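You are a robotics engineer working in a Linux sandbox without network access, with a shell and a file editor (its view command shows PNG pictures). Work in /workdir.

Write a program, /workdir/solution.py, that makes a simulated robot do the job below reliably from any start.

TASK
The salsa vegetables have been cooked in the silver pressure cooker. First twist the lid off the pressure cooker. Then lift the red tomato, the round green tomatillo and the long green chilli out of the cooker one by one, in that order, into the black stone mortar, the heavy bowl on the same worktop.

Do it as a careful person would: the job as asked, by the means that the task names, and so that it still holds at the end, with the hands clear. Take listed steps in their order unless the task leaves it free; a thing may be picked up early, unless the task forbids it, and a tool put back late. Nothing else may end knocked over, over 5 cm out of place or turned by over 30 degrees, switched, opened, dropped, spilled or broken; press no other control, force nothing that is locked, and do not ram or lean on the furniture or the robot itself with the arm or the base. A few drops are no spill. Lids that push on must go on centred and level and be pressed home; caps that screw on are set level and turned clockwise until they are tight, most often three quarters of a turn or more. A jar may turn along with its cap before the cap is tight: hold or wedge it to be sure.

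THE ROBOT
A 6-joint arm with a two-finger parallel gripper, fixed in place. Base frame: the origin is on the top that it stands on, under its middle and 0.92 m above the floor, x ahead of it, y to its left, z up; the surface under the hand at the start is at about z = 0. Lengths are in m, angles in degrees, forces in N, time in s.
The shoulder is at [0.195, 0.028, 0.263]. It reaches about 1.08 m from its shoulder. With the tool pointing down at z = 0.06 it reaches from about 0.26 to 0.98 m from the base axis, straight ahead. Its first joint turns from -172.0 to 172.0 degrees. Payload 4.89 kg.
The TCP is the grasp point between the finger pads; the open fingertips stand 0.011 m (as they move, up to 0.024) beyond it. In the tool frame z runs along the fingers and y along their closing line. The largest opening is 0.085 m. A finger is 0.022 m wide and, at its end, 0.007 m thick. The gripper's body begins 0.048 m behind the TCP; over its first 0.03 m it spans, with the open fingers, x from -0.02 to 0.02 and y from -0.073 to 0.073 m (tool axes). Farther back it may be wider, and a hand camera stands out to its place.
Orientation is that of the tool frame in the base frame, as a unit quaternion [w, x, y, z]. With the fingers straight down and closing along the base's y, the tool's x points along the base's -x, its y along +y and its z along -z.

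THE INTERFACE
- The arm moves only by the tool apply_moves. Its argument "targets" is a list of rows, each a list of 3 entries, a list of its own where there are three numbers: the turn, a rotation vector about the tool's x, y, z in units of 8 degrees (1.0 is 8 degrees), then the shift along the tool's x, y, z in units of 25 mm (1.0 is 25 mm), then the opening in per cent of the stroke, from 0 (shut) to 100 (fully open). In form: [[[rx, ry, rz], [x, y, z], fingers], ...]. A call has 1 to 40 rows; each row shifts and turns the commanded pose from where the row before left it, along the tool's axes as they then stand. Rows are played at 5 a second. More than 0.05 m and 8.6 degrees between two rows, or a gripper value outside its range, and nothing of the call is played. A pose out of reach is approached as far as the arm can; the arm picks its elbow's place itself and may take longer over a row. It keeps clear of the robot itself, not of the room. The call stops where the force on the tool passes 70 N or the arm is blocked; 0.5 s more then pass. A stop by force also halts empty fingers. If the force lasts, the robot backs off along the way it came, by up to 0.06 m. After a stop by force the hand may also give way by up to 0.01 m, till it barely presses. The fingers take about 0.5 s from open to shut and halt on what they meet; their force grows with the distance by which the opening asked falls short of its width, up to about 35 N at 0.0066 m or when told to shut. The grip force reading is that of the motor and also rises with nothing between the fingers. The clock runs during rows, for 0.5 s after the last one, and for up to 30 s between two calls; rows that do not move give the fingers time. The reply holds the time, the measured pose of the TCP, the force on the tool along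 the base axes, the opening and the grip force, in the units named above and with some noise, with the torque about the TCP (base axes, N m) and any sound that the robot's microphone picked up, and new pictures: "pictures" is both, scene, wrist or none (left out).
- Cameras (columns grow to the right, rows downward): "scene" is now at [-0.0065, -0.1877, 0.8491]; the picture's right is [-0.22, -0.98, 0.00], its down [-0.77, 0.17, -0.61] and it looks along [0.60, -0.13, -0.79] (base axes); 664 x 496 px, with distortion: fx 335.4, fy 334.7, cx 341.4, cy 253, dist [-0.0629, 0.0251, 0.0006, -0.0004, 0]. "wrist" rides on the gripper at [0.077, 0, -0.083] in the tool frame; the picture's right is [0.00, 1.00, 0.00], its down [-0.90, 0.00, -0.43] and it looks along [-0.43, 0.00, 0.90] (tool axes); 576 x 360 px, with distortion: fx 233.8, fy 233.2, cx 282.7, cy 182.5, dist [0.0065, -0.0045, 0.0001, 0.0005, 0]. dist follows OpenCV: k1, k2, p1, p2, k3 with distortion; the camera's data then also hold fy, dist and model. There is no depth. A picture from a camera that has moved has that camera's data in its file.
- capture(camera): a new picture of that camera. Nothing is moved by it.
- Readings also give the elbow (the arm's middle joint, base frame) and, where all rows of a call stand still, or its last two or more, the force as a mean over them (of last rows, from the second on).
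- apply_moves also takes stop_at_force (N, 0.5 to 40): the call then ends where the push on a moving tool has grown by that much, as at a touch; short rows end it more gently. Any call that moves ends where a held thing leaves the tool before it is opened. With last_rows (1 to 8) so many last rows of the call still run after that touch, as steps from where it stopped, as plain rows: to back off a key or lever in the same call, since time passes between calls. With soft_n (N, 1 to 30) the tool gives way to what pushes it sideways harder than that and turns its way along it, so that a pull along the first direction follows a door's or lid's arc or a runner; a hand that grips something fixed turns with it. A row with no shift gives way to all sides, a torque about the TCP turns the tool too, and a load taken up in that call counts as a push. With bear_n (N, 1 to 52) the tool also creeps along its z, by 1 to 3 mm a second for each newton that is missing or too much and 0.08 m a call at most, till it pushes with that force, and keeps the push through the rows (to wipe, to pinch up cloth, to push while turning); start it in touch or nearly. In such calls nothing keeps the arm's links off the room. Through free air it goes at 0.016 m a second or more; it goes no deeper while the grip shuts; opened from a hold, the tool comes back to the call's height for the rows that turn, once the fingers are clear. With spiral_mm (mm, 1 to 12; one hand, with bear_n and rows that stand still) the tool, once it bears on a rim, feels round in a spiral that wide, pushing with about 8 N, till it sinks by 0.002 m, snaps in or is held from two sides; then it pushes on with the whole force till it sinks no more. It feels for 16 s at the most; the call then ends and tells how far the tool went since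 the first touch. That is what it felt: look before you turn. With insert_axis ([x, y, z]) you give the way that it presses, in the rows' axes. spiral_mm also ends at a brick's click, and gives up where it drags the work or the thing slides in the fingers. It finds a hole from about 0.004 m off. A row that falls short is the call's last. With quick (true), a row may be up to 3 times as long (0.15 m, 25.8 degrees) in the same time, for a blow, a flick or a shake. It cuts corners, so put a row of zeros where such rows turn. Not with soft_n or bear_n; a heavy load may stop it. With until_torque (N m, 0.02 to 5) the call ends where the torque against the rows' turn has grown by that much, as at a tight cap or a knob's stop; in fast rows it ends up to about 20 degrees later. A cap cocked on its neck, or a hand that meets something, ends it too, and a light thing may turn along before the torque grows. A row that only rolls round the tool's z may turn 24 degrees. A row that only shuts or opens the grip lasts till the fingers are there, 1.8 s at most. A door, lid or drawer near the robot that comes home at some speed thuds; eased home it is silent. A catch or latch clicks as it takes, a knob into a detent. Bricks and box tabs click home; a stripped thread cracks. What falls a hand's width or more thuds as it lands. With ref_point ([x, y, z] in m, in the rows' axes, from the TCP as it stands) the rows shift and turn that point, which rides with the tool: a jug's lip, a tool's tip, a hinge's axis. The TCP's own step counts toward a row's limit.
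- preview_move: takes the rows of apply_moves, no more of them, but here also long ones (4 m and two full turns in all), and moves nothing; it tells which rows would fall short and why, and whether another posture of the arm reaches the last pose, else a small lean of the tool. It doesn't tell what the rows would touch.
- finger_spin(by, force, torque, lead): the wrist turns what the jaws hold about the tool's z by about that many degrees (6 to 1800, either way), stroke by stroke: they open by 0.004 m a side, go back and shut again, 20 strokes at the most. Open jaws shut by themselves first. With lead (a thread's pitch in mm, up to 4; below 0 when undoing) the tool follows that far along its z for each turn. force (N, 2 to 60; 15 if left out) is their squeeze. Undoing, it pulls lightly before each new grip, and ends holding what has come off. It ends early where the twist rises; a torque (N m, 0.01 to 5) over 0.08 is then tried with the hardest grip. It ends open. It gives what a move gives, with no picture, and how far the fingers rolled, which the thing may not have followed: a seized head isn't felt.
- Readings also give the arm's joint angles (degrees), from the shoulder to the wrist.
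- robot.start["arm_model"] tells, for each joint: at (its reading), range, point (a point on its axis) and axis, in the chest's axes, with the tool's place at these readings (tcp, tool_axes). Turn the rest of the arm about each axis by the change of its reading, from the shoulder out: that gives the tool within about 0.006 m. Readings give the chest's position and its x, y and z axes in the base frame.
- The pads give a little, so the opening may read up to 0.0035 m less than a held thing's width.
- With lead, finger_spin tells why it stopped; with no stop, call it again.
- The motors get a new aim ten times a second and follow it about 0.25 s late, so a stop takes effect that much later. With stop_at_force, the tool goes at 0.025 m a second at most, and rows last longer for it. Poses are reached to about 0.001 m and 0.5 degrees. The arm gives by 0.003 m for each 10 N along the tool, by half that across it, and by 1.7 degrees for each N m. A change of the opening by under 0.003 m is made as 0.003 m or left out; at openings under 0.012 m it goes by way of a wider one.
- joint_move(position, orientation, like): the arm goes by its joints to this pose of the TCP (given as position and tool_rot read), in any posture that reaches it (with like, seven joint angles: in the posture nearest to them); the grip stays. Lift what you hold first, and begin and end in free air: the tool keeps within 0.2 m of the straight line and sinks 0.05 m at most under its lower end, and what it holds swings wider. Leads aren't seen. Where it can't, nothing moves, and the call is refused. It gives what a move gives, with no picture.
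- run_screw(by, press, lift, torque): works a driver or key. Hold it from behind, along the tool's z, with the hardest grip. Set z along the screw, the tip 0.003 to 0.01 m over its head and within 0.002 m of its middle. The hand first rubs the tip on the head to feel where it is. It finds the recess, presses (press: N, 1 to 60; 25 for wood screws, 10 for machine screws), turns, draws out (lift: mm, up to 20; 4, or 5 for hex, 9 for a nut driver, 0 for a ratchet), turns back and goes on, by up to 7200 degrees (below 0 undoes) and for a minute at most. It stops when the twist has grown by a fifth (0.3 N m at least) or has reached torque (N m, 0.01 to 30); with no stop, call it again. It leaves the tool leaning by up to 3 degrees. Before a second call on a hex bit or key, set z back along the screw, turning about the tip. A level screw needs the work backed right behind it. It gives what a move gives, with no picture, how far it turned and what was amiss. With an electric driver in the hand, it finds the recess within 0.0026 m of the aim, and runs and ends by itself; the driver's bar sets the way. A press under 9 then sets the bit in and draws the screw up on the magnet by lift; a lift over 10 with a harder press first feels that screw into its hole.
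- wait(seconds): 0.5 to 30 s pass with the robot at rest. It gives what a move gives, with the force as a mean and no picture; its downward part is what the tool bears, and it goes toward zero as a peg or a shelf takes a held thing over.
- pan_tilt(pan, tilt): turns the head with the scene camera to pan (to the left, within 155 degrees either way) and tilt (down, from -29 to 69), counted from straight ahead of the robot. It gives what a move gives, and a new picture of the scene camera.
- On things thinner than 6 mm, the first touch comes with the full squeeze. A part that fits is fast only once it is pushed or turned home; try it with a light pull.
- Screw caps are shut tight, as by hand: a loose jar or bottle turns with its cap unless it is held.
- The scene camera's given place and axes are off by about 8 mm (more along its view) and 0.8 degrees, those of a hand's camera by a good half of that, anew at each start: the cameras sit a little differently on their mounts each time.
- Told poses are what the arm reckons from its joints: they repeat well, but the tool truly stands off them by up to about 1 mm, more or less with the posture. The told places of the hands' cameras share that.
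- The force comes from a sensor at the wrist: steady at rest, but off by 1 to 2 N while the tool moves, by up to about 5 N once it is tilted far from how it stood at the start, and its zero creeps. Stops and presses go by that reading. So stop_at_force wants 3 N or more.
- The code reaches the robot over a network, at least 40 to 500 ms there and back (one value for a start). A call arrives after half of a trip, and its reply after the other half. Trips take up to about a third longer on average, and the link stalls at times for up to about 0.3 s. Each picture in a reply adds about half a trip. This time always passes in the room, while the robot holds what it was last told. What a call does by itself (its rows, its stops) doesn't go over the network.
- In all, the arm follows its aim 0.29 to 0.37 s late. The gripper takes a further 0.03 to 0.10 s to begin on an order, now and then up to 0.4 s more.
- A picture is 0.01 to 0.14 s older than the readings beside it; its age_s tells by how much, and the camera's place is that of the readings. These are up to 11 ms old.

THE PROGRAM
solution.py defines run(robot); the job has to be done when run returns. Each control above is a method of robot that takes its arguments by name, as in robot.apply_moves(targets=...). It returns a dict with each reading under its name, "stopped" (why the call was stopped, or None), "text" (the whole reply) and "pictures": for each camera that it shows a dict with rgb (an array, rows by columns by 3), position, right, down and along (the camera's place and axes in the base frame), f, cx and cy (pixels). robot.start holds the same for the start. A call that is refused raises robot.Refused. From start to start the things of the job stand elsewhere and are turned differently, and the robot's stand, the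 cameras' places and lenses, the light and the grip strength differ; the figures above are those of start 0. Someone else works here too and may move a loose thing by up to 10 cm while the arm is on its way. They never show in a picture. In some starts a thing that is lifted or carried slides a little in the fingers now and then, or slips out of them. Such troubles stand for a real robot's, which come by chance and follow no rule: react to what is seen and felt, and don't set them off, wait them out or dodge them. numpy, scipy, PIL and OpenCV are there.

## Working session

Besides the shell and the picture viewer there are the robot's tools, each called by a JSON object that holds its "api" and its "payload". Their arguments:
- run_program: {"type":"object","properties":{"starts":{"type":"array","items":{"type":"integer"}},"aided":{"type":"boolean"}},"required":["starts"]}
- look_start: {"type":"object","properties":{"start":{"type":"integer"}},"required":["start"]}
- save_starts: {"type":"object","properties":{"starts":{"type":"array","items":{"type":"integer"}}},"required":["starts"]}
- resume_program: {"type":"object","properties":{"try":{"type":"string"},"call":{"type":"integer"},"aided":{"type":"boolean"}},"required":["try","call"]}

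Start 0 reads:
clock: 0.0
position: [0.3066, -0.5352, 0.3699]
tool_rot: [0.0, 0.0, 1.0, 0.0]
ft_force: [0.0, 0.0, 0.0]
moment: [0.0, 0.0, 0.0]
width: 0.0851
grip_force: 0.0
joint angles: [-78.4, 11.9, 0.0, 87.9, 99.8, 90.0, -78.4]
elbow: [0.085, -0.0849, 0.6789]
chest position: [-0.0001, 0.0001, 0.263]
chest axes: [[1.0, 0.0, 0.0], [0.0, 1.0, 0.0], [0.0, 0.0, 1.0]]
head pan, tilt: [-12.6, 52.1]
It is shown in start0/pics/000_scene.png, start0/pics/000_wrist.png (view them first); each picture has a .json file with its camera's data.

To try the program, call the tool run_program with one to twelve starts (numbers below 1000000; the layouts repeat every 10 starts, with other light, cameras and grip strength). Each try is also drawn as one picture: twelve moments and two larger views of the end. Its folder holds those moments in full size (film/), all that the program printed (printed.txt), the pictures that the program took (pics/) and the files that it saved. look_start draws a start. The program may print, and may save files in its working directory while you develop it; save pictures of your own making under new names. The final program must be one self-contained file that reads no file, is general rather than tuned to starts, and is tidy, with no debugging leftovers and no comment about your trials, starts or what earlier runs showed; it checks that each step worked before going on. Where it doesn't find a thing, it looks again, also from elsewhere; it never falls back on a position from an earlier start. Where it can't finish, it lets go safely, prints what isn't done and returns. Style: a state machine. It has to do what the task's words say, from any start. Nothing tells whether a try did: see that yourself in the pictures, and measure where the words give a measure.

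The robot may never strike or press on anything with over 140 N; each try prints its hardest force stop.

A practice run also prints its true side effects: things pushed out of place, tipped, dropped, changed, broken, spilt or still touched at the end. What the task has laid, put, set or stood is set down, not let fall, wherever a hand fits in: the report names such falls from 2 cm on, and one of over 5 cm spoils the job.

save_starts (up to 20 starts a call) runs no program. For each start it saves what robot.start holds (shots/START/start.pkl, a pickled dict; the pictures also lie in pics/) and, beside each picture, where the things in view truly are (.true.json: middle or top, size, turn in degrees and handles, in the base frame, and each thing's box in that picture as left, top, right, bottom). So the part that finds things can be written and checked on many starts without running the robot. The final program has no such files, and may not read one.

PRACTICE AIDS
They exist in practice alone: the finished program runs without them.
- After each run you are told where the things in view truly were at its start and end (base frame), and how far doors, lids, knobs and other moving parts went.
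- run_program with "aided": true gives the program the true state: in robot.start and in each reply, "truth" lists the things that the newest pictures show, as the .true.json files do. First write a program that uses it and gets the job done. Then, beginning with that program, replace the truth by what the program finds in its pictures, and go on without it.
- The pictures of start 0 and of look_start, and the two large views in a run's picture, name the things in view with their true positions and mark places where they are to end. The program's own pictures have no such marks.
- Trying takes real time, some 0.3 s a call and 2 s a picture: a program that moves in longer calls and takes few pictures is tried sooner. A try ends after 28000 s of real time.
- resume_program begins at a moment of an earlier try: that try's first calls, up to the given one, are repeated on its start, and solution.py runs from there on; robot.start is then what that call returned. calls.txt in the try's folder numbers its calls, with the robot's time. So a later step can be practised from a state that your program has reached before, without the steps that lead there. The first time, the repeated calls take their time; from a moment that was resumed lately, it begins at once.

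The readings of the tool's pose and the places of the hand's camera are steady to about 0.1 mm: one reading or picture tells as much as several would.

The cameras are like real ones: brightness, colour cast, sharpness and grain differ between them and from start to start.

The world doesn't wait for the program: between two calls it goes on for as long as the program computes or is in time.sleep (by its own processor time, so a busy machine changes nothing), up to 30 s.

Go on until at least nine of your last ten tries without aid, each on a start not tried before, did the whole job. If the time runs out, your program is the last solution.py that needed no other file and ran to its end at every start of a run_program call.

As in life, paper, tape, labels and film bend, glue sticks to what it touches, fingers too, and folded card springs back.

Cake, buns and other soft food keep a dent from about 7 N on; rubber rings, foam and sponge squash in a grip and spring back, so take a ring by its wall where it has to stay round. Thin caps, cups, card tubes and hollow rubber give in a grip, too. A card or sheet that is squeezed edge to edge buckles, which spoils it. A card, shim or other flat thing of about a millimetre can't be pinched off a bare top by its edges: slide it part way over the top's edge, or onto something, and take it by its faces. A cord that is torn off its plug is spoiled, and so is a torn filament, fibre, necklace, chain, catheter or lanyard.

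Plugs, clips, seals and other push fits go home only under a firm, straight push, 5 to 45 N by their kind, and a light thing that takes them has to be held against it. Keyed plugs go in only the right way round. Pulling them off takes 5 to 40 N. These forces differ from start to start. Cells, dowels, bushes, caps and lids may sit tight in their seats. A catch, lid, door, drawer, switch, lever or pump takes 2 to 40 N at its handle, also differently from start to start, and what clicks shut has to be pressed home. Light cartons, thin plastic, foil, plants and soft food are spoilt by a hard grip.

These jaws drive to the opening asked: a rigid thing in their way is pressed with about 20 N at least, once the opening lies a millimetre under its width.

```bash
cd /workdir; ls -laR . | head -50; cat start0/pics/*.json; nproc; free -g; python3 -c "import cv2, scipy, numpy, sys; print(cv2.__version__, scipy.__version__, numpy.__version__, sys.version)"; pip list 2>/dev/null
```

```text
.:
total 16
drwxr-xr-x  4 agent agent 4096 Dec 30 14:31 .
drwxr-xr-x 22 root  root  4096 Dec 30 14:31 ..
drwxr-xr-x  2 agent agent 4096 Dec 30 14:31 pics
drwxr-xr-x  3 agent agent 4096 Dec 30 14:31 start0

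./pics:
total 8
drwxr-xr-x 2 agent agent 4096 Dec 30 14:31 .
drwxr-xr-x 4 agent agent 4096 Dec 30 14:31 ..

./start0:
total 12
drwxr-xr-x 3 agent agent 4096 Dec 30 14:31 .
drwxr-xr-x 4 agent agent 4096 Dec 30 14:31 ..
drwxr-xr-x 2 agent agent 4096 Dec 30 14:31 pics

./start0/pics:
total 772
drwxr-xr-x 2 agent agent   4096 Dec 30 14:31 .
drwxr-xr-x 3 agent agent   4096 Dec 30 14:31 ..
-rw-r--r-- 1 agent agent    279 Jan  1  1970 000_scene.json
-rw-r--r-- 1 agent agent 482579 Jan  1  1970 000_scene.png
-rw-r--r-- 1 agent agent    274 Jan  1  1970 000_wrist.json
-rw-r--r-- 1 agent agent 287634 Jan  1  1970 000_wrist.png
{"position": [-0.0065, -0.1877, 0.8491], "right": [-0.2174, -0.9761, 0.0], "down": [-0.7703, 0.1715, -0.6142], "along": [0.5995, -0.1335, -0.7891], "f": 335.4, "cx": 341.4, "cy": 253.0, "fy": 334.7, "dist": [-0.0629, 0.0251, 0.0006, -0.0004, 0], "model": "radial", "age_s": 0.04}{"position": [0.2291, -0.5361, 0.4536], "right": [0.0008, 1.0, 0.0014], "down": [0.9026, -0.0013, 0.4306], "along": [0.4306, 0.0008, -0.9026], "f": 233.8, "cx": 282.7, "cy": 182.5, "fy": 233.2, "dist": [0.0065, -0.0045, 0.0001, 0.0005, 0], "model": "radial", "age_s": 0.019}2
               total        used        free      shared  buff/cache   available
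Mem:               3           0           3           0           0           3
Swap:              0           0           0
4.12.0 1.16.1 2.3.5 3.13.15 (main, Aug  5 2026, 12:25:43) [GCC 15.3.0]
```

View /workdir/start0/pics/000_scene.png

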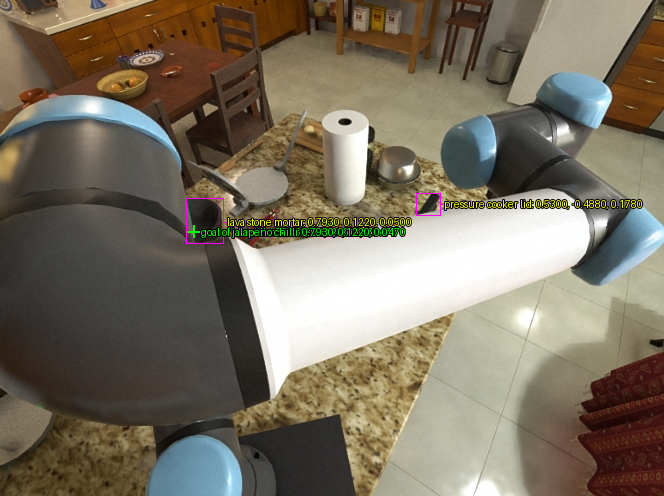

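View /workdir/start0/pics/000_wrist.png

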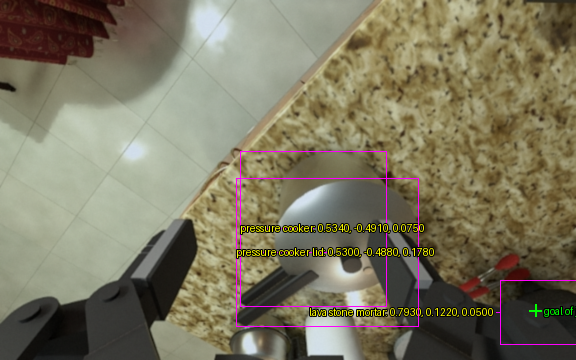

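{"api": "save_starts", "payload": {"starts": [0,1,2,3,4,5,6,7,8,9,10,11,12,13,14,15,16,17,18,19]}}

```text
shots/0: start.pkl, pics/000_scene.true.json, pics/000_wrist.true.json
shots/1: start.pkl, pics/000_scene.true.json, pics/000_wrist.true.json
shots/2: start.pkl, pics/000_scene.true.json, pics/000_wrist.true.json
shots/3: start.pkl, pics/000_scene.true.json, pics/000_wrist.true.json
shots/4: start.pkl, pics/000_scene.true.json, pics/000_wrist.true.json
shots/5: start.pkl, pics/000_scene.true.json, pics/000_wrist.true.json
shots/6: start.pkl, pics/000_scene.true.json, pics/000_wrist.true.json
shots/7: start.pkl, pics/000_scene.true.json, pics/000_wrist.true.json
shots/8: start.pkl, pics/000_scene.true.json, pics/000_wrist.true.json
shots/9: start.pkl, pics/000_scene.true.json, pics/000_wrist.true.json
shots/10: start.pkl, pics/000_scene.true.json, pics/000_wrist.true.json
shots/11: start.pkl, pics/000_scene.true.json, pics/000_wrist.true.json
shots/12: start.pkl, pics/000_scene.true.json, pics/000_wrist.true.json
shots/13: start.pkl, pics/000_scene.true.json, pics/000_wrist.true.json
shots/14: start.pkl, pics/000_scene.true.json, pics/000_wrist.true.json
shots/15: start.pkl, pics/000_scene.true.json, pics/000_wrist.true.json
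shots/16: start.pkl, pics/000_scene.true.json, pics/000_wrist.true.json
shots/17: start.pkl, pics/000_scene.true.json, pics/000_wrist.true.json
shots/18: start.pkl, pics/000_scene.true.json, pics/000_wrist.true.json
shots/19: start.pkl, pics/000_scene.true.json, pics/000_wrist.true.json
```

{"api": "look_start", "payload": {"start": 1}}

```text
clock: 0.0
position: [0.5592, -0.0175, 0.386]
tool_rot: [0.0, 0.0, 1.0, 0.0]
ft_force: [0.0, 0.0, 0.0]
moment: [0.0, 0.0, 0.0]
width: 0.0851
grip_force: 0.1
joint angles: [-17.6, -0.8, 0.0, 99.6, 98.8, 90.0, -17.6]
elbow: [0.0561, 0.008, 0.688]
chest position: [-0.0, -0.0001, 0.2631]
chest axes: [[1.0, 0.0, 0.0], [0.0, 1.0, 0.0], [0.0, 0.0, 1.0]]
head pan, tilt: [-14.8, 39.9]
pictures: runs/002_start1/pics/000_scene.png, runs/002_start1/pics/000_wrist.png
```

```bash
cd /workdir; cat shots/0/pics/*.true.json; echo; python3 -c "
import pickle
d=pickle.load(open('shots/0/start.pkl','rb'))
for k,v in d.items():
    if k=='pictures':
        for c,p in v.items(): print(c,{a:(b if a!='rgb' else b.shape) for a,b in p.items()})
    else: print(k,repr(v))
"
```

```text
{"time_s": 0.0, "things": [{"name": "pressure cooker", "centre": [0.534, -0.491, 0.075], "size": [0.21, 0.35, 0.15], "yaw": 45.0, "tilt": 0, "foot_top_z": [0.0, 0.15]}, {"name": "lava stone mortar", "centre": [0.793, 0.122, 0.05], "size": [0.2, 0.2, 0.1], "yaw": -45.0, "tilt": 0, "foot_top_z": [0.0, 0.1], "box": [186, 198, 223, 243]}, {"name": "pressure cooker lid", "centre": [0.53, -0.488, 0.178], "size": [0.222, 0.361, 0.055], "yaw": 45.0, "tilt": 0, "foot_top_z": [0.151, 0.206], "box": [416, 193, 440, 215]}]}{"time_s": 0.0, "things": [{"name": "pressure cooker", "centre": [0.534, -0.491, 0.075], "size": [0.21, 0.35, 0.15], "yaw": 45.0, "tilt": 0, "foot_top_z": [0.0,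 0.15], "box": [240, 151, 386, 306]}, {"name": "lava stone mortar", "centre": [0.793, 0.122, 0.05], "size": [0.2, 0.2, 0.1], "yaw": -45.0, "tilt": 0, "foot_top_z": [0.0, 0.1], "box": [500, 280, 580, 344]}, {"name": "pressure cooker lid", "centre": [0.53, -0.488, 0.178], "size": [0.222, 0.361, 0.055], "yaw": 45.0, "tilt": 0, "foot_top_z": [0.151, 0.206], "box": [236, 178, 418, 326]}]}
stopped None
text 'clock: 0.0\nposition: [0.3066, -0.5352, 0.3699]\ntool_rot: [0.0, 0.0, 1.0, 0.0]\nft_force: [0.0, 0.0, 0.0]\nmoment: [0.0, 0.0, 0.0]\nwidth: 0.0851\ngrip_force: 0.0\njoint angles: [-78.4, 11.9, 0.0, 87.9, 99.8, 90.0, -78.4]\nelbow: [0.085, -0.0849, 0.6789]\nchest position: [-0.0001, 0.0001, 0.263]\nchest axes: [[1.0, 0.0, 0.0], [0.0, 1.0, 0.0], [0.0, 0.0, 1.0]]\nhead pan, tilt: [-12.6, 52.1]'
clock 0.0
position [0.3066, -0.5352, 0.3699]
tool_rot [0.0, 0.0, 1.0, 0.0]
ft_force [0.0, 0.0, 0.0]
moment [0.0, 0.0, 0.0]
width 0.0851
grip_force 0.0
joint angles [-78.4, 11.9, 0.0, 87.9, 99.8, 90.0, -78.4]
elbow [0.085, -0.0849, 0.6789]
chest position [-0.0001, 0.0001, 0.263]
chest axes [[1.0, 0.0, 0.0], [0.0, 1.0, 0.0], [0.0, 0.0, 1.0]]
head pan, tilt [-12.6, 52.1]
scene {'position': array([-0.0065, -0.1877,  0.8491]), 'right': array([-0.2174, -0.9761,  0.    ]), 'down': array([-0.7703,  0.1715, -0.6142]), 'along': array([ 0.5995, -0.1335, -0.7891]), 'f': 335.4, 'cx': 341.4, 'cy': 253.0, 'fy': 334.7, 'dist': array([-0.0629,  0.0251,  0.0006, -0.0004,  0.    ]), 'model': 'radial', 'age_s': 0.04, 'rgb': (496, 664, 3)}
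wrist {'position': array([ 0.2291, -0.5361,  0.4536]), 'right': array([8.0e-04, 1.0e+00, 1.4e-03]), 'down': array([ 0.9026, -0.0013,  0.4306]), 'along': array([ 4.306e-01,  8.000e-04, -9.026e-01]), 'f': 233.8, 'cx': 282.7, 'cy': 182.5, 'fy': 233.2, 'dist': array([ 0.0065, -0.0045,  0.0001,  0.0005,  0.    ]), 'model': 'radial', 'age_s': 0.019, 'rgb': (360, 576, 3)}
arm_model {'at': [-78.39, 11.92, 0.0, 87.91, 99.83, 89.99, -78.4], 'range': [[-170.0, 170.0], [-95.0, 112.0], [0.0, 0.0], [2.0, 164.0], [-66.0, 273.0], [-170.0, 170.0], [-175.0, 175.0]], 'point': [[0.06, 0.0, 0.0], [0.1952, 0.0278, 0.0], [0.1952, 0.0278, 0.0], [0.0845, -0.0846, 0.4159], [0.1623, -0.4629, 0.3489], [0.2867, -0.4374, 0.3489], [0.3068, -0.5353, 0.2489]], 'axis': [[0.0, 0.0, 1.0], [0.9795, 0.2013, 0.0], [0.0, 0.0, 0.0], [0.9795, 0.2013, 0.0], [-0.9795, -0.2013, 0.0], [-0.2013, 0.9795, 0.0], [0.0001, 0.0, -1.0]], 'slides': [False, False, False, False, False, False, False], 'tcp': [0.3068, -0.5353, 0.1069], 'tool_axes': [[-1.0, -0.0001, -0.0001], [-0.0001, 1.0, 0.0], [0.0001, 0.0, -1.0]]}
```

View /workdir/runs/002_start1/pics/000_scene.png

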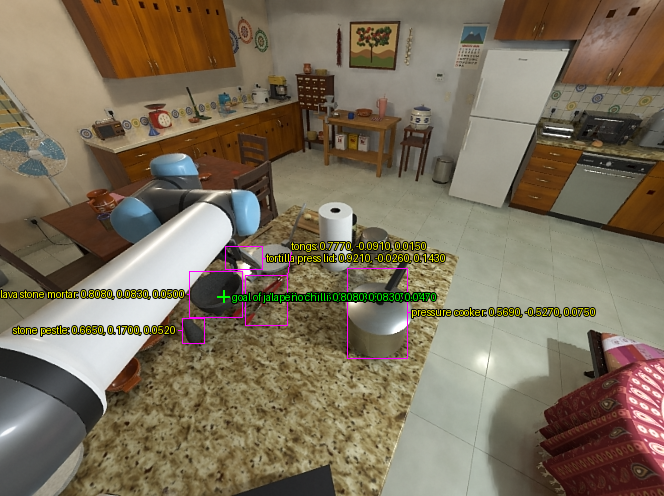

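View /workdir/runs/002_start1/pics/000_wrist.png

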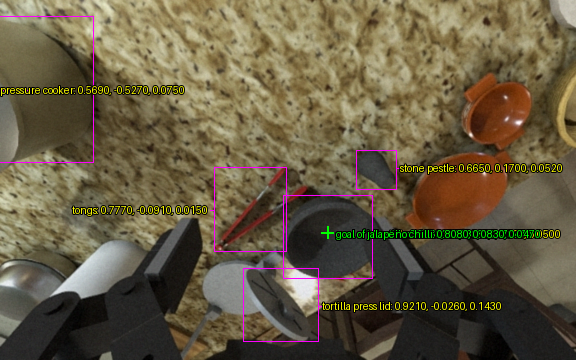

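```bash
cd /workdir; mkdir -p work; cat > work/mont.py <<'E'
import pickle, json, numpy as np, cv2
ims=[];ws=[]
for s in range(20):
    d=pickle.load(open(f'shots/{s}/start.pkl','rb'))
    th={}
    for c in('scene','wrist'):
        for t in json.load(open(f'shots/{s}/pics/000_{c}.true.json'))['things']: th[t['name']]=t
    p=d['pictures']['scene']; w=d['pictures']['wrist']
    print(s,d['position'],d['joint angles'],d['head pan, tilt'],p['position'],p['f'],p['rgb'].shape,w['f'],w['rgb'].shape, np.round(w['position']-d['position'],4), w['along'])
    for n,t in th.items(): print('    ',n,t['centre'],t['size'],t['yaw'],t['foot_top_z'], {k:v for k,v in t.items() if k not in('name','centre','size','yaw','foot_top_z','box','tilt')})
    ims.append(cv2.resize(p['rgb'],(664,496))); ws.append(cv2.resize(w['rgb'],(576,360)))
cv2.imwrite('work/m1.png',np.vstack([np.hstack(ims[0:3]),np.hstack(ims[3:6])])[:,:,::-1])
cv2.imwrite('work/m2.png',np.vstack([np.hstack(ims[6:9]),np.hstack(ims[9:12])])[:,:,::-1])
cv2.imwrite('work/m3.png',np.vstack([np.hstack(ws[i:i+3]) for i in (0,3,6,9)])[:,:,::-1])
E
python3 work/mont.py
```

```text
0 [0.3066, -0.5352, 0.3699] [-78.4, 11.9, 0.0, 87.9, 99.8, 90.0, -78.4] [-12.6, 52.1] [-0.0065 -0.1877  0.8491] 335.4 (496, 664, 3) 233.8 (360, 576, 3) [-0.0775 -0.0009  0.0837] [ 4.306e-01  8.000e-04 -9.026e-01]
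     pressure cooker [0.534, -0.491, 0.075] [0.21, 0.35, 0.15] 45.0 [0.0, 0.15] {}
     lava stone mortar [0.793, 0.122, 0.05] [0.2, 0.2, 0.1] -45.0 [0.0, 0.1] {}
     pressure cooker lid [0.53, -0.488, 0.178] [0.222, 0.361, 0.055] 45.0 [0.151, 0.206] {}
1 [0.5592, -0.0175, 0.386] [-17.6, -0.8, 0.0, 99.6, 98.8, 90.0, -17.6] [-14.8, 39.9] [ 0.004  -0.1939  0.8677] 267.3 (496, 664, 3) 233.8 (360, 576, 3) [-0.0779 -0.0001  0.0836] [ 4.319e-01 -7.000e-04 -9.019e-01]
     pressure cooker [0.569, -0.527, 0.075] [0.21, 0.35, 0.15] 45.0 [0.0, 0.15] {}
     lava stone mortar [0.808, 0.083, 0.05] [0.2, 0.2, 0.1] 46.0 [0.0, 0.1] {}
     stone pestle [0.665, 0.17, 0.052] [0.058, 0.058, 0.104] 45.0 [0.0, 0.104] {}Traceback (most recent call last):
  File "/workdir/work/mont.py", line 10, in <module>
    for n,t in th.items(): print('    ',n,t['centre'],t['size'],t['yaw'],t['foot_top_z'], {k:v for k,v in t.items() if k not in('name','centre','size','yaw','foot_top_z','box','tilt')})
                                                      ~^^^^^^^^
KeyError: 'size'
```

View /workdir/work/m1.png

```text
The path /workdir/work/m1.png does not exist. Please provide a valid path.
```

View /workdir/work/m2.png

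```text
The path /workdir/work/m2.png does not exist. Please provide a valid path.
```

View /workdir/work/m3.png

```text
The path /workdir/work/m3.png does not exist. Please provide a valid path.
```

```bash
cd /workdir; python3 - <<'E'
import re
s=open('work/mont.py').read()
s=s.replace("""print('    ',n,t['centre'],t['size'],t['yaw'],t['foot_top_z'], {k:v for k,v in t.items() if k not in('name','centre','size','yaw','foot_top_z','box','tilt')})""","""(s<12) and print('    ',n,[v for k,v in t.items() if k not in('name','box','tilt')])""")
open('work/mont.py','w').write(s)
E
python3 work/mont.py
```

```text
0 [0.3066, -0.5352, 0.3699] [-78.4, 11.9, 0.0, 87.9, 99.8, 90.0, -78.4] [-12.6, 52.1] [-0.0065 -0.1877  0.8491] 335.4 (496, 664, 3) 233.8 (360, 576, 3) [-0.0775 -0.0009  0.0837] [ 4.306e-01  8.000e-04 -9.026e-01]
     pressure cooker [[0.534, -0.491, 0.075], [0.21, 0.35, 0.15], 45.0, [0.0, 0.15]]
     lava stone mortar [[0.793, 0.122, 0.05], [0.2, 0.2, 0.1], -45.0, [0.0, 0.1]]
     pressure cooker lid [[0.53, -0.488, 0.178], [0.222, 0.361, 0.055], 45.0, [0.151, 0.206]]
1 [0.5592, -0.0175, 0.386] [-17.6, -0.8, 0.0, 99.6, 98.8, 90.0, -17.6] [-14.8, 39.9] [ 0.004  -0.1939  0.8677] 267.3 (496, 664, 3) 233.8 (360, 576, 3) [-0.0779 -0.0001  0.0836] [ 4.319e-01 -7.000e-04 -9.019e-01]
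     pressure cooker [[0.569, -0.527, 0.075], [0.21, 0.35, 0.15], 45.0, [0.0, 0.15]]
     lava stone mortar [[0.808, 0.083, 0.05], [0.2, 0.2, 0.1], 46.0, [0.0, 0.1]]
     stone pestle [[0.665, 0.17, 0.052], [0.058, 0.058, 0.104], 45.0, [0.0, 0.104]]
     tortilla press lid [[0.921, -0.026, 0.143], [[0.966, 0.049, 0.197]], 'turns', [-0.71, -0.71, 0.0], [0.949, -0.058, 0.041], 112.0, [0.0, 112.0]]
     tongs [[0.777, -0.091, 0.015], [0.269, 0.045, 0.03], 135.0, [0.0, 0.03], [[0.81, -0.103, 0.015]]]
2 [0.326, -0.5165, 0.4073] [-76.1, 10.1, 0.0, 84.6, 94.7, 90.0, -76.1] [-12.9, 49.9] [-0.0043 -0.1888  0.8522] 321.3 (496, 664, 3) 233.8 (360, 576, 3) [-0.076  -0.0002  0.0836] [ 4.310e-01 -4.000e-04 -9.024e-01]
     pressure cooker [[0.569, -0.527, 0.075], [0.21, 0.35, 0.15], 45.0, [0.0, 0.15]]
     lava stone mortar [[0.838, 0.073, 0.05], [0.2, 0.2, 0.1], -43.0, [0.0, 0.1]]
     pressure cooker lid [[0.565, -0.523, 0.178], [0.222, 0.361, 0.055], 45.0, [0.151, 0.206]]
3 [0.1526, -0.4186, 0.3678] [-95.7, -10.6, 0.0, 111.0, 100.4, 90.0, -95.8] [-4.1, 49.7] [-0.0022 -0.176   0.8525] 286.5 (496, 664, 3) 233.8 (360, 576, 3) [-0.0759  0.0004  0.0834] [ 4.308e-01  7.000e-04 -9.024e-01]
     pressure cooker [[0.534, -0.491, 0.075], [0.21, 0.35, 0.15], 45.0, [0.0, 0.15]]
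     lava stone mortar [[0.795, 0.118, 0.05], [0.2, 0.2, 0.1], 139.0, [0.0, 0.1]]
     pressure cooker lid [[0.53, -0.488, 0.178], [0.222, 0.361, 0.055], 45.0, [0.151, 0.206]]Traceback (most recent call last):
  File "/workdir/work/mont.py", line 9, in <module>
    print(s,d['position'],d['joint angles'],d['head pan, tilt'],p['position'],p['f'],p['rgb'].shape,w['f'],w['rgb'].shape, np.round(w['position']-d['position'],4), w['along'])
                                            ~^^^^^^^^^^^^^^^^^^
KeyError: 'head pan, tilt'
```

View /workdir/work/m1.png

```text
The path /workdir/work/m1.png does not exist. Please provide a valid path.
```

View /workdir/work/m2.png

```text
The path /workdir/work/m2.png does not exist. Please provide a valid path.
```

View /workdir/work/m3.png

```text
The path /workdir/work/m3.png does not exist. Please provide a valid path.
```

```bash
cd /workdir; sed -i "s/d\['head pan, tilt'\]/d.get('head pan, tilt')/" work/mont.py; python3 work/mont.py | tail -n +19; python3 -c "
import pickle
d=pickle.load(open('shots/4/start.pkl','rb')); print(d['text'], d.keys())"
```

```text
4 [0.3915, -0.3558, 0.3929] [-63.1, -2.9, 0.0, 100.6, 97.7, 90.0, -63.1] None [0.4493 0.7887 1.1488] 631.7 (496, 664, 3) 233.8 (360, 576, 3) [-0.0768 -0.0009  0.0835] [ 0.4309  0.0012 -0.9024]
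     pressure cooker [[0.569, -0.456, 0.075], [0.21, 0.35, 0.15], 45.0, [0.0, 0.15]]
     lava stone mortar [[0.828, 0.152, 0.05], [0.2, 0.2, 0.1], 47.0, [0.0, 0.1]]
     pressure cooker lid [[0.565, -0.452, 0.178], [0.222, 0.361, 0.055], 45.0, [0.151, 0.206]]
5 [0.5738, -0.0773, 0.3767] [-23.5, 2.1, 0.0, 98.0, 100.2, 90.0, -23.4] None [0.4433 0.7738 1.1814] 631.7 (496, 664, 3) 233.8 (360, 576, 3) [-0.0765 -0.0002  0.0834] [ 0.4313 -0.001  -0.9022]
     pressure cooker [[0.498, -0.456, 0.075], [0.21, 0.35, 0.15], 45.0, [0.0, 0.15]]
     lava stone mortar [[0.757, 0.146, 0.05], [0.2, 0.2, 0.1], 144.0, [0.0, 0.1]]
     tortilla press lid [[0.85, 0.044, 0.143], [[0.895, 0.12, 0.197]], 'turns', [-0.71, -0.71, 0.0], [0.878, 0.013, 0.041], 112.0, [0.0, 112.0]]
     tongs [[0.707, -0.02, 0.015], [0.269, 0.045, 0.03], 135.0, [0.0, 0.03], [[0.74, -0.032, 0.015]]]
     pressure cooker lid [[0.495, -0.452, 0.178], [0.222, 0.361, 0.055], 45.0, [0.151, 0.206]]
6 [0.1708, -0.5092, 0.3544] [-92.6, 3.0, 0.0, 100.4, 103.5, 90.0, -92.7] [-7.0, 48.6] [-0.0015 -0.1805  0.8542] 295.1 (496, 664, 3) 233.8 (360, 576, 3) [-0.0775  0.      0.0833] [ 0.4323 -0.001  -0.9017]
     pressure cooker [[0.498, -0.456, 0.075], [0.21, 0.35, 0.15], 45.0, [0.0, 0.15]]
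     lava stone mortar [[0.761, 0.158, 0.05], [0.2, 0.2, 0.1], -137.0, [0.0, 0.1]]
     pressure cooker lid [[0.495, -0.452, 0.178], [0.222, 0.361, 0.055], 45.0, [0.151, 0.206]]
7 [0.6357, 0.0836, 0.4122] [-5.0, 10.2, 0.0, 83.8, 93.9, 90.0, -5.0] [1.1, 48.4] [-6.000e-04 -1.683e-01  8.545e-01] 355.0 (496, 664, 3) 233.8 (360, 576, 3) [-0.0761  0.0006  0.0825] [ 0.43   -0.0015 -0.9028]
     pressure cooker [[0.534, -0.491, 0.075], [0.21, 0.35, 0.15], 45.0, [0.0, 0.15]]
     lava stone mortar [[0.788, 0.123, 0.05], [0.2, 0.2, 0.1], 46.0, [0.0, 0.1]]
     tortilla press lid [[0.885, 0.009, 0.143], [[0.931, 0.085, 0.197]], 'turns', [-0.71, -0.71, 0.0], [0.914, -0.023, 0.041], 112.0, [0.0, 112.0]]
     stone pestle [[0.629, 0.205, 0.052], [0.058, 0.058, 0.104], 45.0, [0.0, 0.104]]
     tongs [[0.742, -0.056, 0.015], [0.269, 0.045, 0.03], 135.0, [0.0, 0.03], [[0.775, -0.068, 0.015]]]
8 [0.4824, 0.0141, 0.3361] [-16.6, -10.5, 0.0, 115.7, 105.2, 90.0, -16.5] [-7.7, 58.9] [-0.0133 -0.1798  0.8399] 350.8 (496, 664, 3) 233.8 (360, 576, 3) [-0.0774  0.0006  0.0836] [ 4.321e-01  4.000e-04 -9.018e-01]
     pressure cooker [[0.569, -0.527, 0.075], [0.21, 0.35, 0.15], 45.0, [0.0, 0.15]]
     lava stone mortar [[0.806, 0.127, 0.05], [0.2, 0.2, 0.1], 45.0, [0.0, 0.1]]
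     stone pestle [[0.665, 0.17, 0.052], [0.058, 0.058, 0.104], 45.0, [0.0, 0.104]]
9 [0.3941, -0.4511, 0.3511] [-67.3, 8.6, 0.0, 94.7, 103.3, 90.0, -67.3] [-5.9, 55.2] [-0.0085 -0.178   0.8448] 319.9 (496, 664, 3) 233.8 (360, 576, 3) [-0.0761  0.      0.0835] [ 4.305e-01 -8.000e-04 -9.026e-01]
     pressure cooker [[0.534, -0.491, 0.075], [0.21, 0.35, 0.15], 45.0, [0.0, 0.15]]
     lava stone mortar [[0.796, 0.107, 0.05], [0.2, 0.2, 0.1], -42.0, [0.0, 0.1]]
     pressure cooker lid [[0.53, -0.488, 0.178], [0.222, 0.361, 0.055], 45.0, [0.151, 0.206]]
10 [0.4368, -0.4233, 0.3547] [-62.0, 9.2, 0.0, 93.4, 102.5, 89.9, -62.0] [-6.7, 49.9] [-0.0027 -0.1798  0.8523] 306.4 (496, 664, 3) 233.8 (360, 576, 3) [-0.0772 -0.0008  0.0836] [ 0.4308  0.0031 -0.9025]
     pressure cooker [[0.534, -0.491, 0.075], [0.21, 0.35, 0.15], 45.0, [0.0, 0.15]]
     lava stone mortar [[0.793, 0.122, 0.05], [0.2, 0.2, 0.1], -45.0, [0.0, 0.1]]
     pressure cooker lid [[0.53, -0.488, 0.178], [0.222, 0.361, 0.055], 45.0, [0.151, 0.206]]
11 [0.6243, 0.0742, 0.3768] [-6.1, 9.1, 0.0, 90.3, 99.3, 90.0, -6.1] [-12.2, 44.8] [ 8.000e-04 -1.888e-01  8.600e-01] 280.9 (496, 664, 3) 233.8 (360, 576, 3) [-0.0761 -0.0007  0.0837] [ 0.428  -0.001  -0.9038]
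     pressure cooker [[0.569, -0.527, 0.075], [0.21, 0.35, 0.15], 45.0, [0.0, 0.15]]
     lava stone mortar [[0.808, 0.083, 0.05], [0.2, 0.2, 0.1], 46.0, [0.0, 0.1]]
     stone pestle [[0.665, 0.17, 0.052], [0.058, 0.058, 0.104], 45.0, [0.0, 0.104]]
     tortilla press lid [[0.921, -0.026, 0.143], [[0.966, 0.049, 0.197]], 'turns', [-0.71, -0.71, 0.0], [0.949, -0.058, 0.041], 112.0, [0.0, 112.0]]
     tongs [[0.777, -0.091, 0.015], [0.269, 0.045, 0.03], 135.0, [0.0, 0.03], [[0.81, -0.103, 0.015]]]
12 [0.0934, -0.4254, 0.3483] [-103.8, -10.3, 0.0, 113.7, 103.3, 90.0, -103.8] None [0.4385 1.0288 1.4057] 631.7 (496, 664, 3) 233.8 (360, 576, 3) [-0.0777  0.0009  0.0836] [ 4.312e-01  9.000e-04 -9.022e-01]
13 [0.2486, -0.5065, 0.3378] [-83.9, 6.2, 0.0, 99.4, 105.7, 90.0, -83.9] [-6.5, 53.0] [-0.0061 -0.1791  0.8478] 356.5 (496, 664, 3) 233.8 (360, 576, 3) [-0.0759  0.0007  0.0837] [ 4.306e-01  1.000e-04 -9.026e-01]
14 [0.5172, -0.1028, 0.3725] [-29.3, -4.9, 0.0, 105.5, 100.7, 90.0, -29.2] [-1.5, 48.2] [-5.000e-04 -1.723e-01  8.547e-01] 306.7 (496, 664, 3) 233.8 (360, 576, 3) [-0.0779 -0.0001  0.0836] [ 0.4321 -0.0022 -0.9018]
15 [0.2693, -0.3617, 0.3516] [-78.6, -11.8, 0.0, 114.3, 102.6, 90.1, -78.6] [-0.1, 51.9] [-0.0043 -0.1701  0.8494] 348.4 (496, 664, 3) 233.8 (360, 576, 3) [-0.0769 -0.0009  0.0838] [ 4.298e-01  3.000e-04 -9.029e-01]
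16 [0.517, 0.0053, 0.3362] [-16.4, -5.3, 0.0, 111.3, 105.9, 90.0, -16.3] [-0.1, 56.9] [-0.0103 -0.1702  0.8424] 337.2 (496, 664, 3) 233.8 (360, 576, 3) [-0.0755 -0.0001  0.0839] [ 4.279e-01  5.000e-04 -9.038e-01]
17 [0.4506, -0.3822, 0.3132] [-58.6, 8.0, 0.0, 101.1, 109.2, 90.0, -58.6] [-9.5, 51.7] [ 4.000e-04 -1.844e-01  8.423e-01] 303.2 (496, 664, 3) 233.8 (360, 576, 3) [-0.0767  0.0009  0.0835] [ 4.301e-01  6.000e-04 -9.028e-01]
18 [0.4214, -0.3021, 0.3889] [-56.4, -4.9, 0.0, 103.1, 98.2, 90.0, -56.4] [-3.5, 51.9] [-0.0045 -0.1751  0.8494] 293.4 (496, 664, 3) 233.8 (360, 576, 3) [-0.0763  0.0005  0.0834] [ 4.297e-01 -8.000e-04 -9.030e-01]
19 [0.4316, 0.0293, 0.3574] [-16.6, -19.0, 0.0, 118.6, 99.6, 90.0, -16.6] [-8.4, 52.7] [-0.0061 -0.1818  0.8482] 301.7 (496, 664, 3) 233.8 (360, 576, 3) [-0.0765 -0.0005  0.0833] [ 4.302e-01 -5.000e-04 -9.027e-01]
clock: 0.0
position: [0.3915, -0.3558, 0.3929]
tool_rot: [0.0, 0.0, 1.0, 0.0]
ft_force: [0.0, 0.0, 0.0]
moment: [0.0, 0.0, 0.0]
width: 0.0853
grip_force: 0.1
joint angles: [-63.1, -2.9, 0.0, 100.6, 97.7, 90.0, -63.1]
elbow: [0.0571, 0.0221, 0.6879]
chest position: [-0.0001, 0.0002, 0.2629]
chest axes: [[1.0, 0.0, 0.0], [0.0, 1.0, 0.0], [0.0, 0.0, 1.0]] dict_keys(['stopped', 'text', 'clock', 'position', 'tool_rot', 'ft_force', 'moment', 'width', 'grip_force', 'joint angles', 'elbow', 'chest position', 'chest axes', 'pictures', 'arm_model'])
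```

View /workdir/work/m1.png

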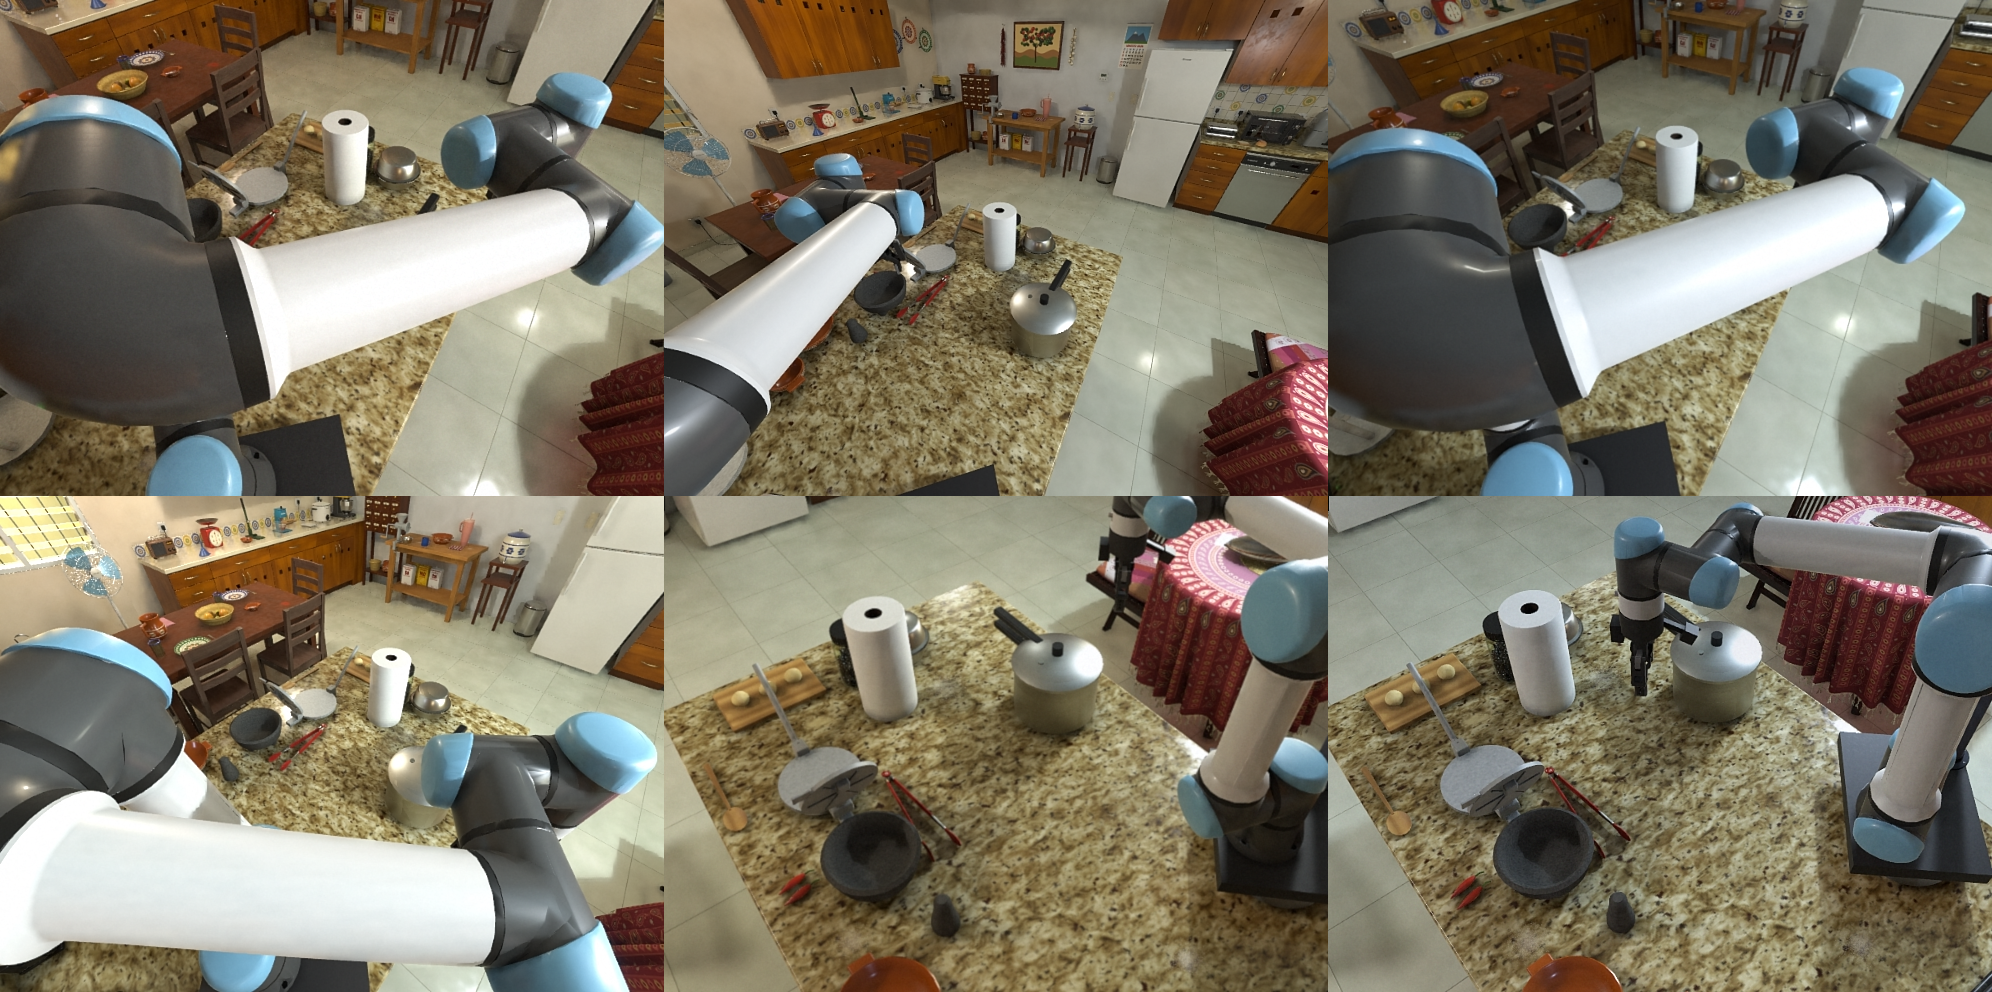

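View /workdir/work/m3.png

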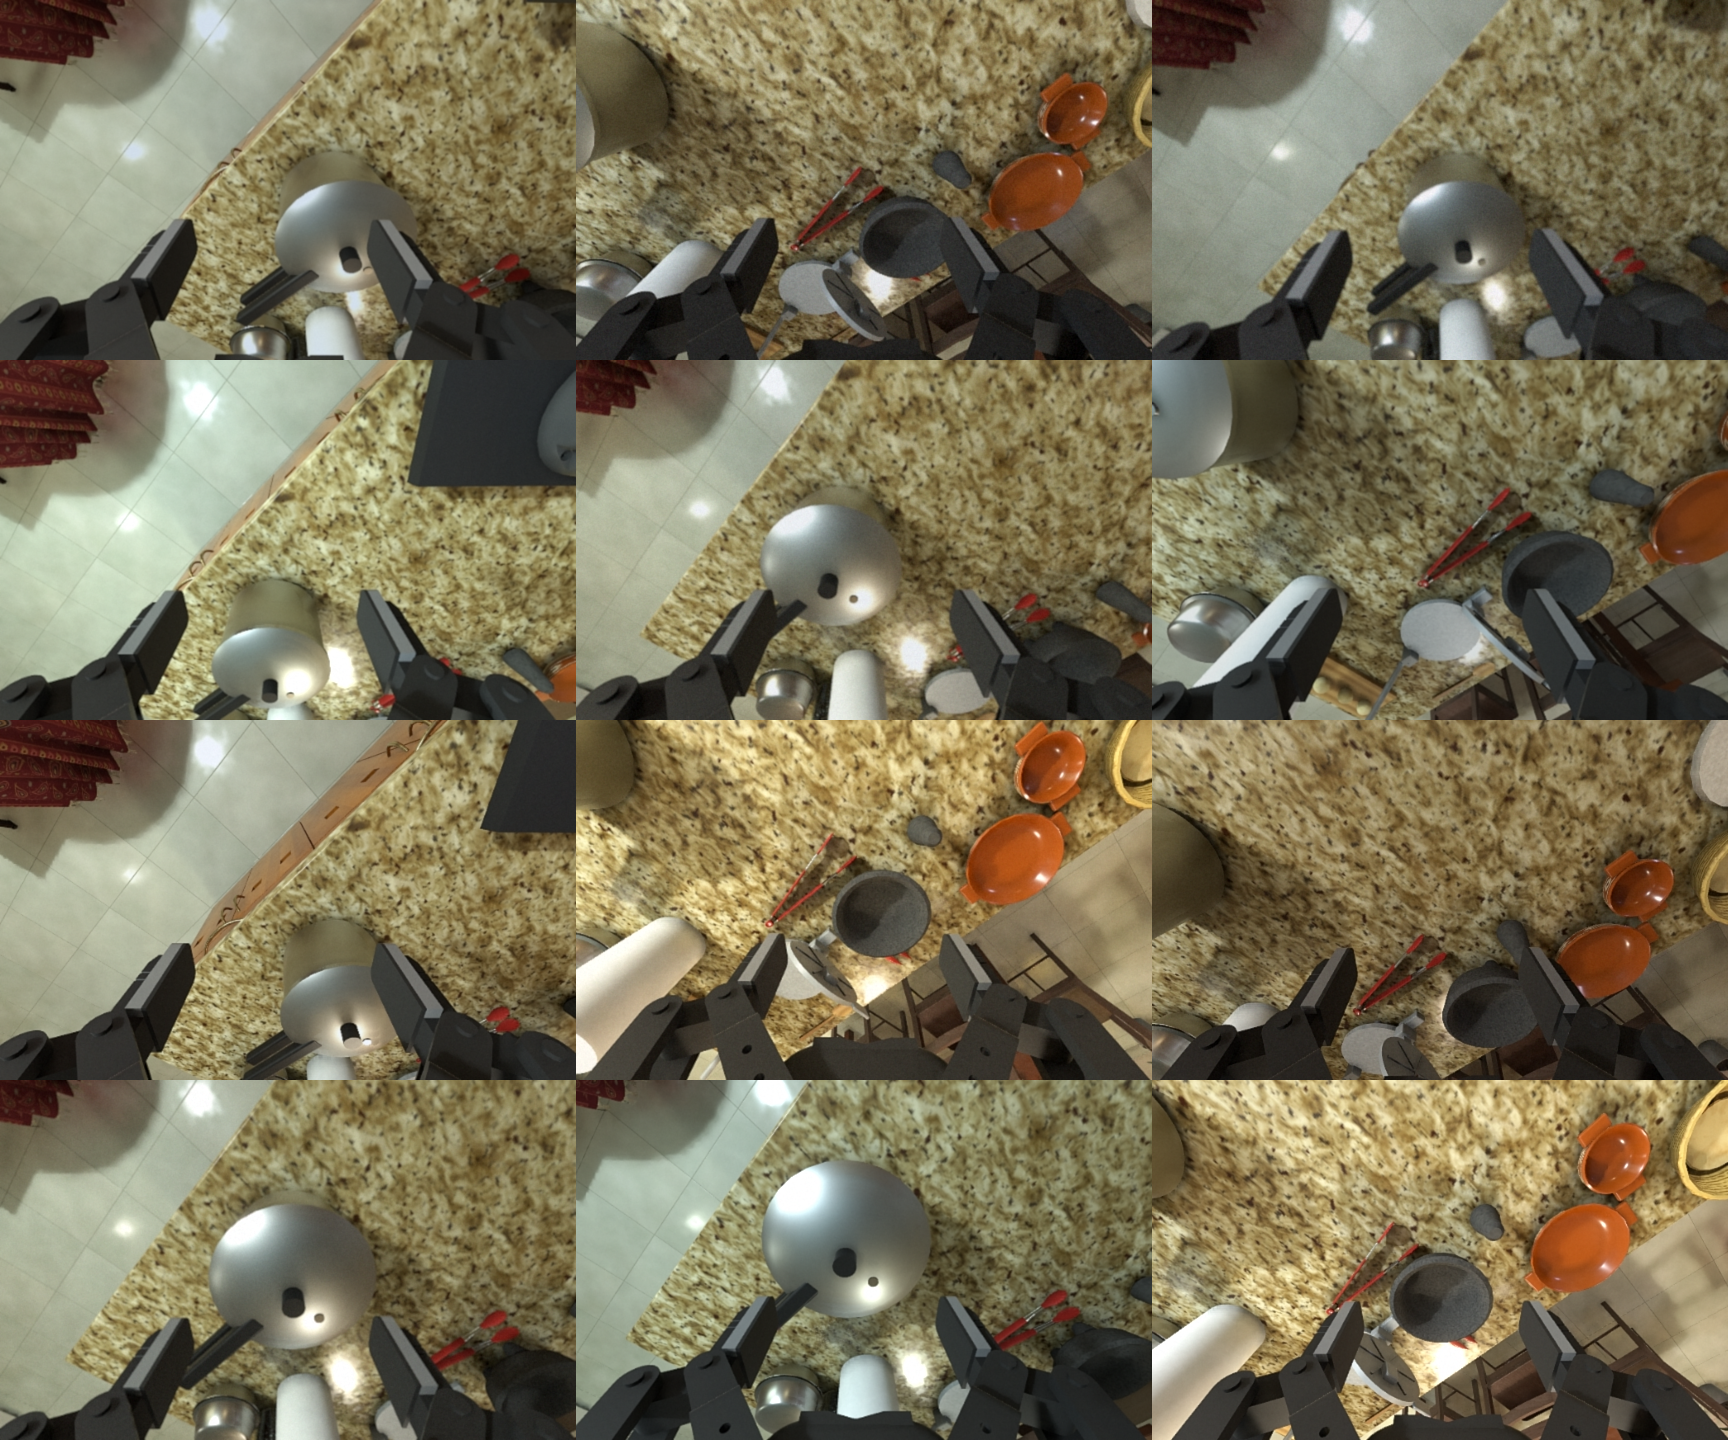

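```bash
cd /workdir; cat > work/lib.py <<'E'
import numpy as np, cv2, pickle
from scipy.spatial.transform import Rotation as Rot

def down(yaw, pitch=0.0):
    """Fingers down; the camera side of the hand faces away from `yaw`."""
    base = np.diag([-1.0, 1.0, -1.0])
    return Rot.from_euler('z', yaw, degrees=True).as_matrix() @ base @ Rot.from_euler('y', pitch, degrees=True).as_matrix()

class Arm:
    def __init__(s, robot):
        s.r = robot; s.last = robot.start; s.grip = 100.0; s.log=[]
        s.truth={}
        s.note(robot.start)
    def note(s, rep):
        s.last = rep
        for t in rep.get('truth', []) or []: s.truth[t['name']] = t
        return rep
    @property
    def p(s): return np.array(s.last['position'], float)
    @property
    def R(s):
        w,x,y,z = s.last['tool_rot']; return Rot.from_quat([x,y,z,w]).as_matrix()
    def rows(s, poses, grip=None):
        p, R = s.p, s.R; out=[]
        for q, Q in poses:
            out.append([(Rot.from_matrix(R.T@Q).as_rotvec(degrees=True)/8).tolist(), (R.T@(q-p)/0.025).tolist(), s.grip if grip is None else grip])
            p, R = q, Q
        return out
    def line(s, q, Q=None, step=0.04, turn=8.0):
        p, R = s.p, s.R; q=np.array(q,float); Q = R if Q is None else Q
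        rv = Rot.from_matrix(R.T@Q).as_rotvec()
        n = max(1, int(np.ceil(max(np.linalg.norm(q-p)/step, np.degrees(np.linalg.norm(rv))/turn))))
        return [(p+(q-p)*k/n, R@Rot.from_rotvec(rv*k/n).as_matrix()) for k in range(1,n+1)]
    def play(s, rows, **kw):
        for i in range(0,len(rows),40):
            rep = s.note(s.r.apply_moves(targets=rows[i:i+40], **kw))
            if rep['stopped']: print('STOP', rep['stopped']); break
        return rep
    def go(s, q, Q=None, step=0.04, turn=8.0, **kw):
        return s.play(s.rows(s.line(q,Q,step,turn)), **kw)
    def fingers(s, g, n=2, **kw):
        s.grip=float(g)
        return s.play([[[0,0,0],[0,0,0],s.grip]]*n, **kw)
    def shot(s, cam='wrist'):
        rep = s.note(s.r.capture(camera=cam)); s.log.append(rep)
        return rep['pictures'][cam]
    def show(s, tag=''):
        l=s.last; print(tag, {k:l.get(k) for k in ('clock','position','ft_force','moment','width','grip_force','stopped')}, 'rpy', np.round(Rot.from_matrix(s.R@np.diag([-1.,1,-1])).as_euler('xyz',degrees=True),1))
    def look(s, cam, yaw, pitch=25.5):
        Q=down(yaw,pitch); s.go(np.array(cam)-Q@np.array([0.077,0,-0.083]),Q); s.show('look'); return s.shot()
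E
cat > work/e1.py <<'E'
def run(robot):
    a=Arm(robot)
    print(robot.start.keys(), robot.start.get('truth'))
    c=np.array([0.534,-0.491,0])+np.array([-0.05,0.05,0])
    a.go([a.p[0],a.p[1],0.42])
    a.look(c+[0,0,0.55],-45)
    print(a.last['text'], a.last.keys())
    a.look(c+[0.05,-0.05,0.42],-45)
    a.look(c+[0.05,-0.05,0.42],45)
    a.look(c+[0.13,-0.13,0.38],45)
    a.look(c+[-0.05,-0.25,0.40],45,0)
    a.look(c+[-0.08,-0.25,0.27],45,-25)
    a.shot('scene')
    a.look(c+[-0.05,-0.25,0.45],45,0)
    a.look([0.55,-0.15,0.6],0)
    a.look([0.75,0.1,0.45],0)
    print(a.truth)
    pickle.dump(a.log,open('log.pkl','wb'))
E
cat work/lib.py work/e1.py > solution.py
```

```text
(no output)
```

{"api": "run_program", "payload": {"starts": [0], "aided": true}}

```text
start 0: the program crashed; ended at 5 s after 3 calls; force stops 0; side effects: none; picture: runs/003_start0/film.png
truly, at the start (base frame, m): pressure cooker middle [0.534, -0.491, 0.075], turned 45.0 degrees; lava stone mortar middle [0.793, 0.122, 0.05], turned -45.0 degrees; pressure cooker lid middle [0.53, -0.488, 0.178], turned 45.0 degrees
truly, at the end (base frame, m): pressure cooker middle [0.534, -0.491, 0.075], turned 45.0 degrees; lava stone mortar middle [0.793, 0.122, 0.05], turned -45.0 degrees; pressure cooker lid middle [0.53, -0.488, 0.178], turned 45.0 degrees
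dict_keys(['stopped', 'text', 'clock', 'position', 'tool_rot', 'ft_force', 'moment', 'width', 'grip_force', 'joint angles', 'elbow', 'chest position', 'chest axes', 'head pan, tilt', 'truth', 'pictures', 'arm_model']) [{'name': 'pressure cooker', 'centre': [0.534, -0.491, 0.075], 'size': [0.21, 0.35, 0.15], 'yaw': 45.0, 'tilt': 0, 'foot_top_z': [0.0, 0.15]}, {'name': 'lava stone mortar', 'centre': [0.793, 0.122, 0.05], 'size': [0.2, 0.2, 0.1], 'yaw': -45.0, 'tilt': 0, 'foot_top_z': [0.0, 0.1]}, {'name': 'pressure cooker lid', 'centre': [0.53, -0.488, 0.178], 'size': [0.222, 0.361, 0.055], 'yaw': 45.0, 'tilt': 0, 'foot_top_z': [0.151, 0.206]}]
look {'clock': 3.8, 'position': [0.5087, -0.4646, 0.4417], 'ft_force': [-0.2, -1.1, 0.5], 'moment': [0.12, -0.02, -0.11], 'width': 0.0851, 'grip_force': 0.0, 'stopped': None} rpy [  0.2  25.6 -45.1]
taken dict_keys(['stopped', 'text', 'taken', 'truth', 'pictures'])
Traceback (most recent call last):
  File "solution.py", line 58, in run
    a.look(c+[0.05,-0.05,0.42],-45)
    ~~~~~~^^^^^^^^^^^^^^^^^^^^^^^^^
  File "solution.py", line 50, in look
    Q=down(yaw,pitch); s.go(np.array(cam)-Q@np.array([0.077,0,-0.083]),Q); s.show('look'); return s.shot()
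                       ~~~~^^^^^^^^^^^^^^^^^^^^^^^^^^^^^^^^^^^^^^^^^^^^^^
  File "solution.py", line 40, in go
    return s.play(s.rows(s.line(q,Q,step,turn)), **kw)
                         ~~~~~~^^^^^^^^^^^^^^^
  File "solution.py", line 30, in line
    p, R = s.p, s.R; q=np.array(q,float); Q = R if Q is None else Q
           ^^^
  File "solution.py", line 19, in p
    def p(s): return np.array(s.last['position'], float)
                              ~~~~~~^^^^^^^^^^^^
KeyError: 'position'
```

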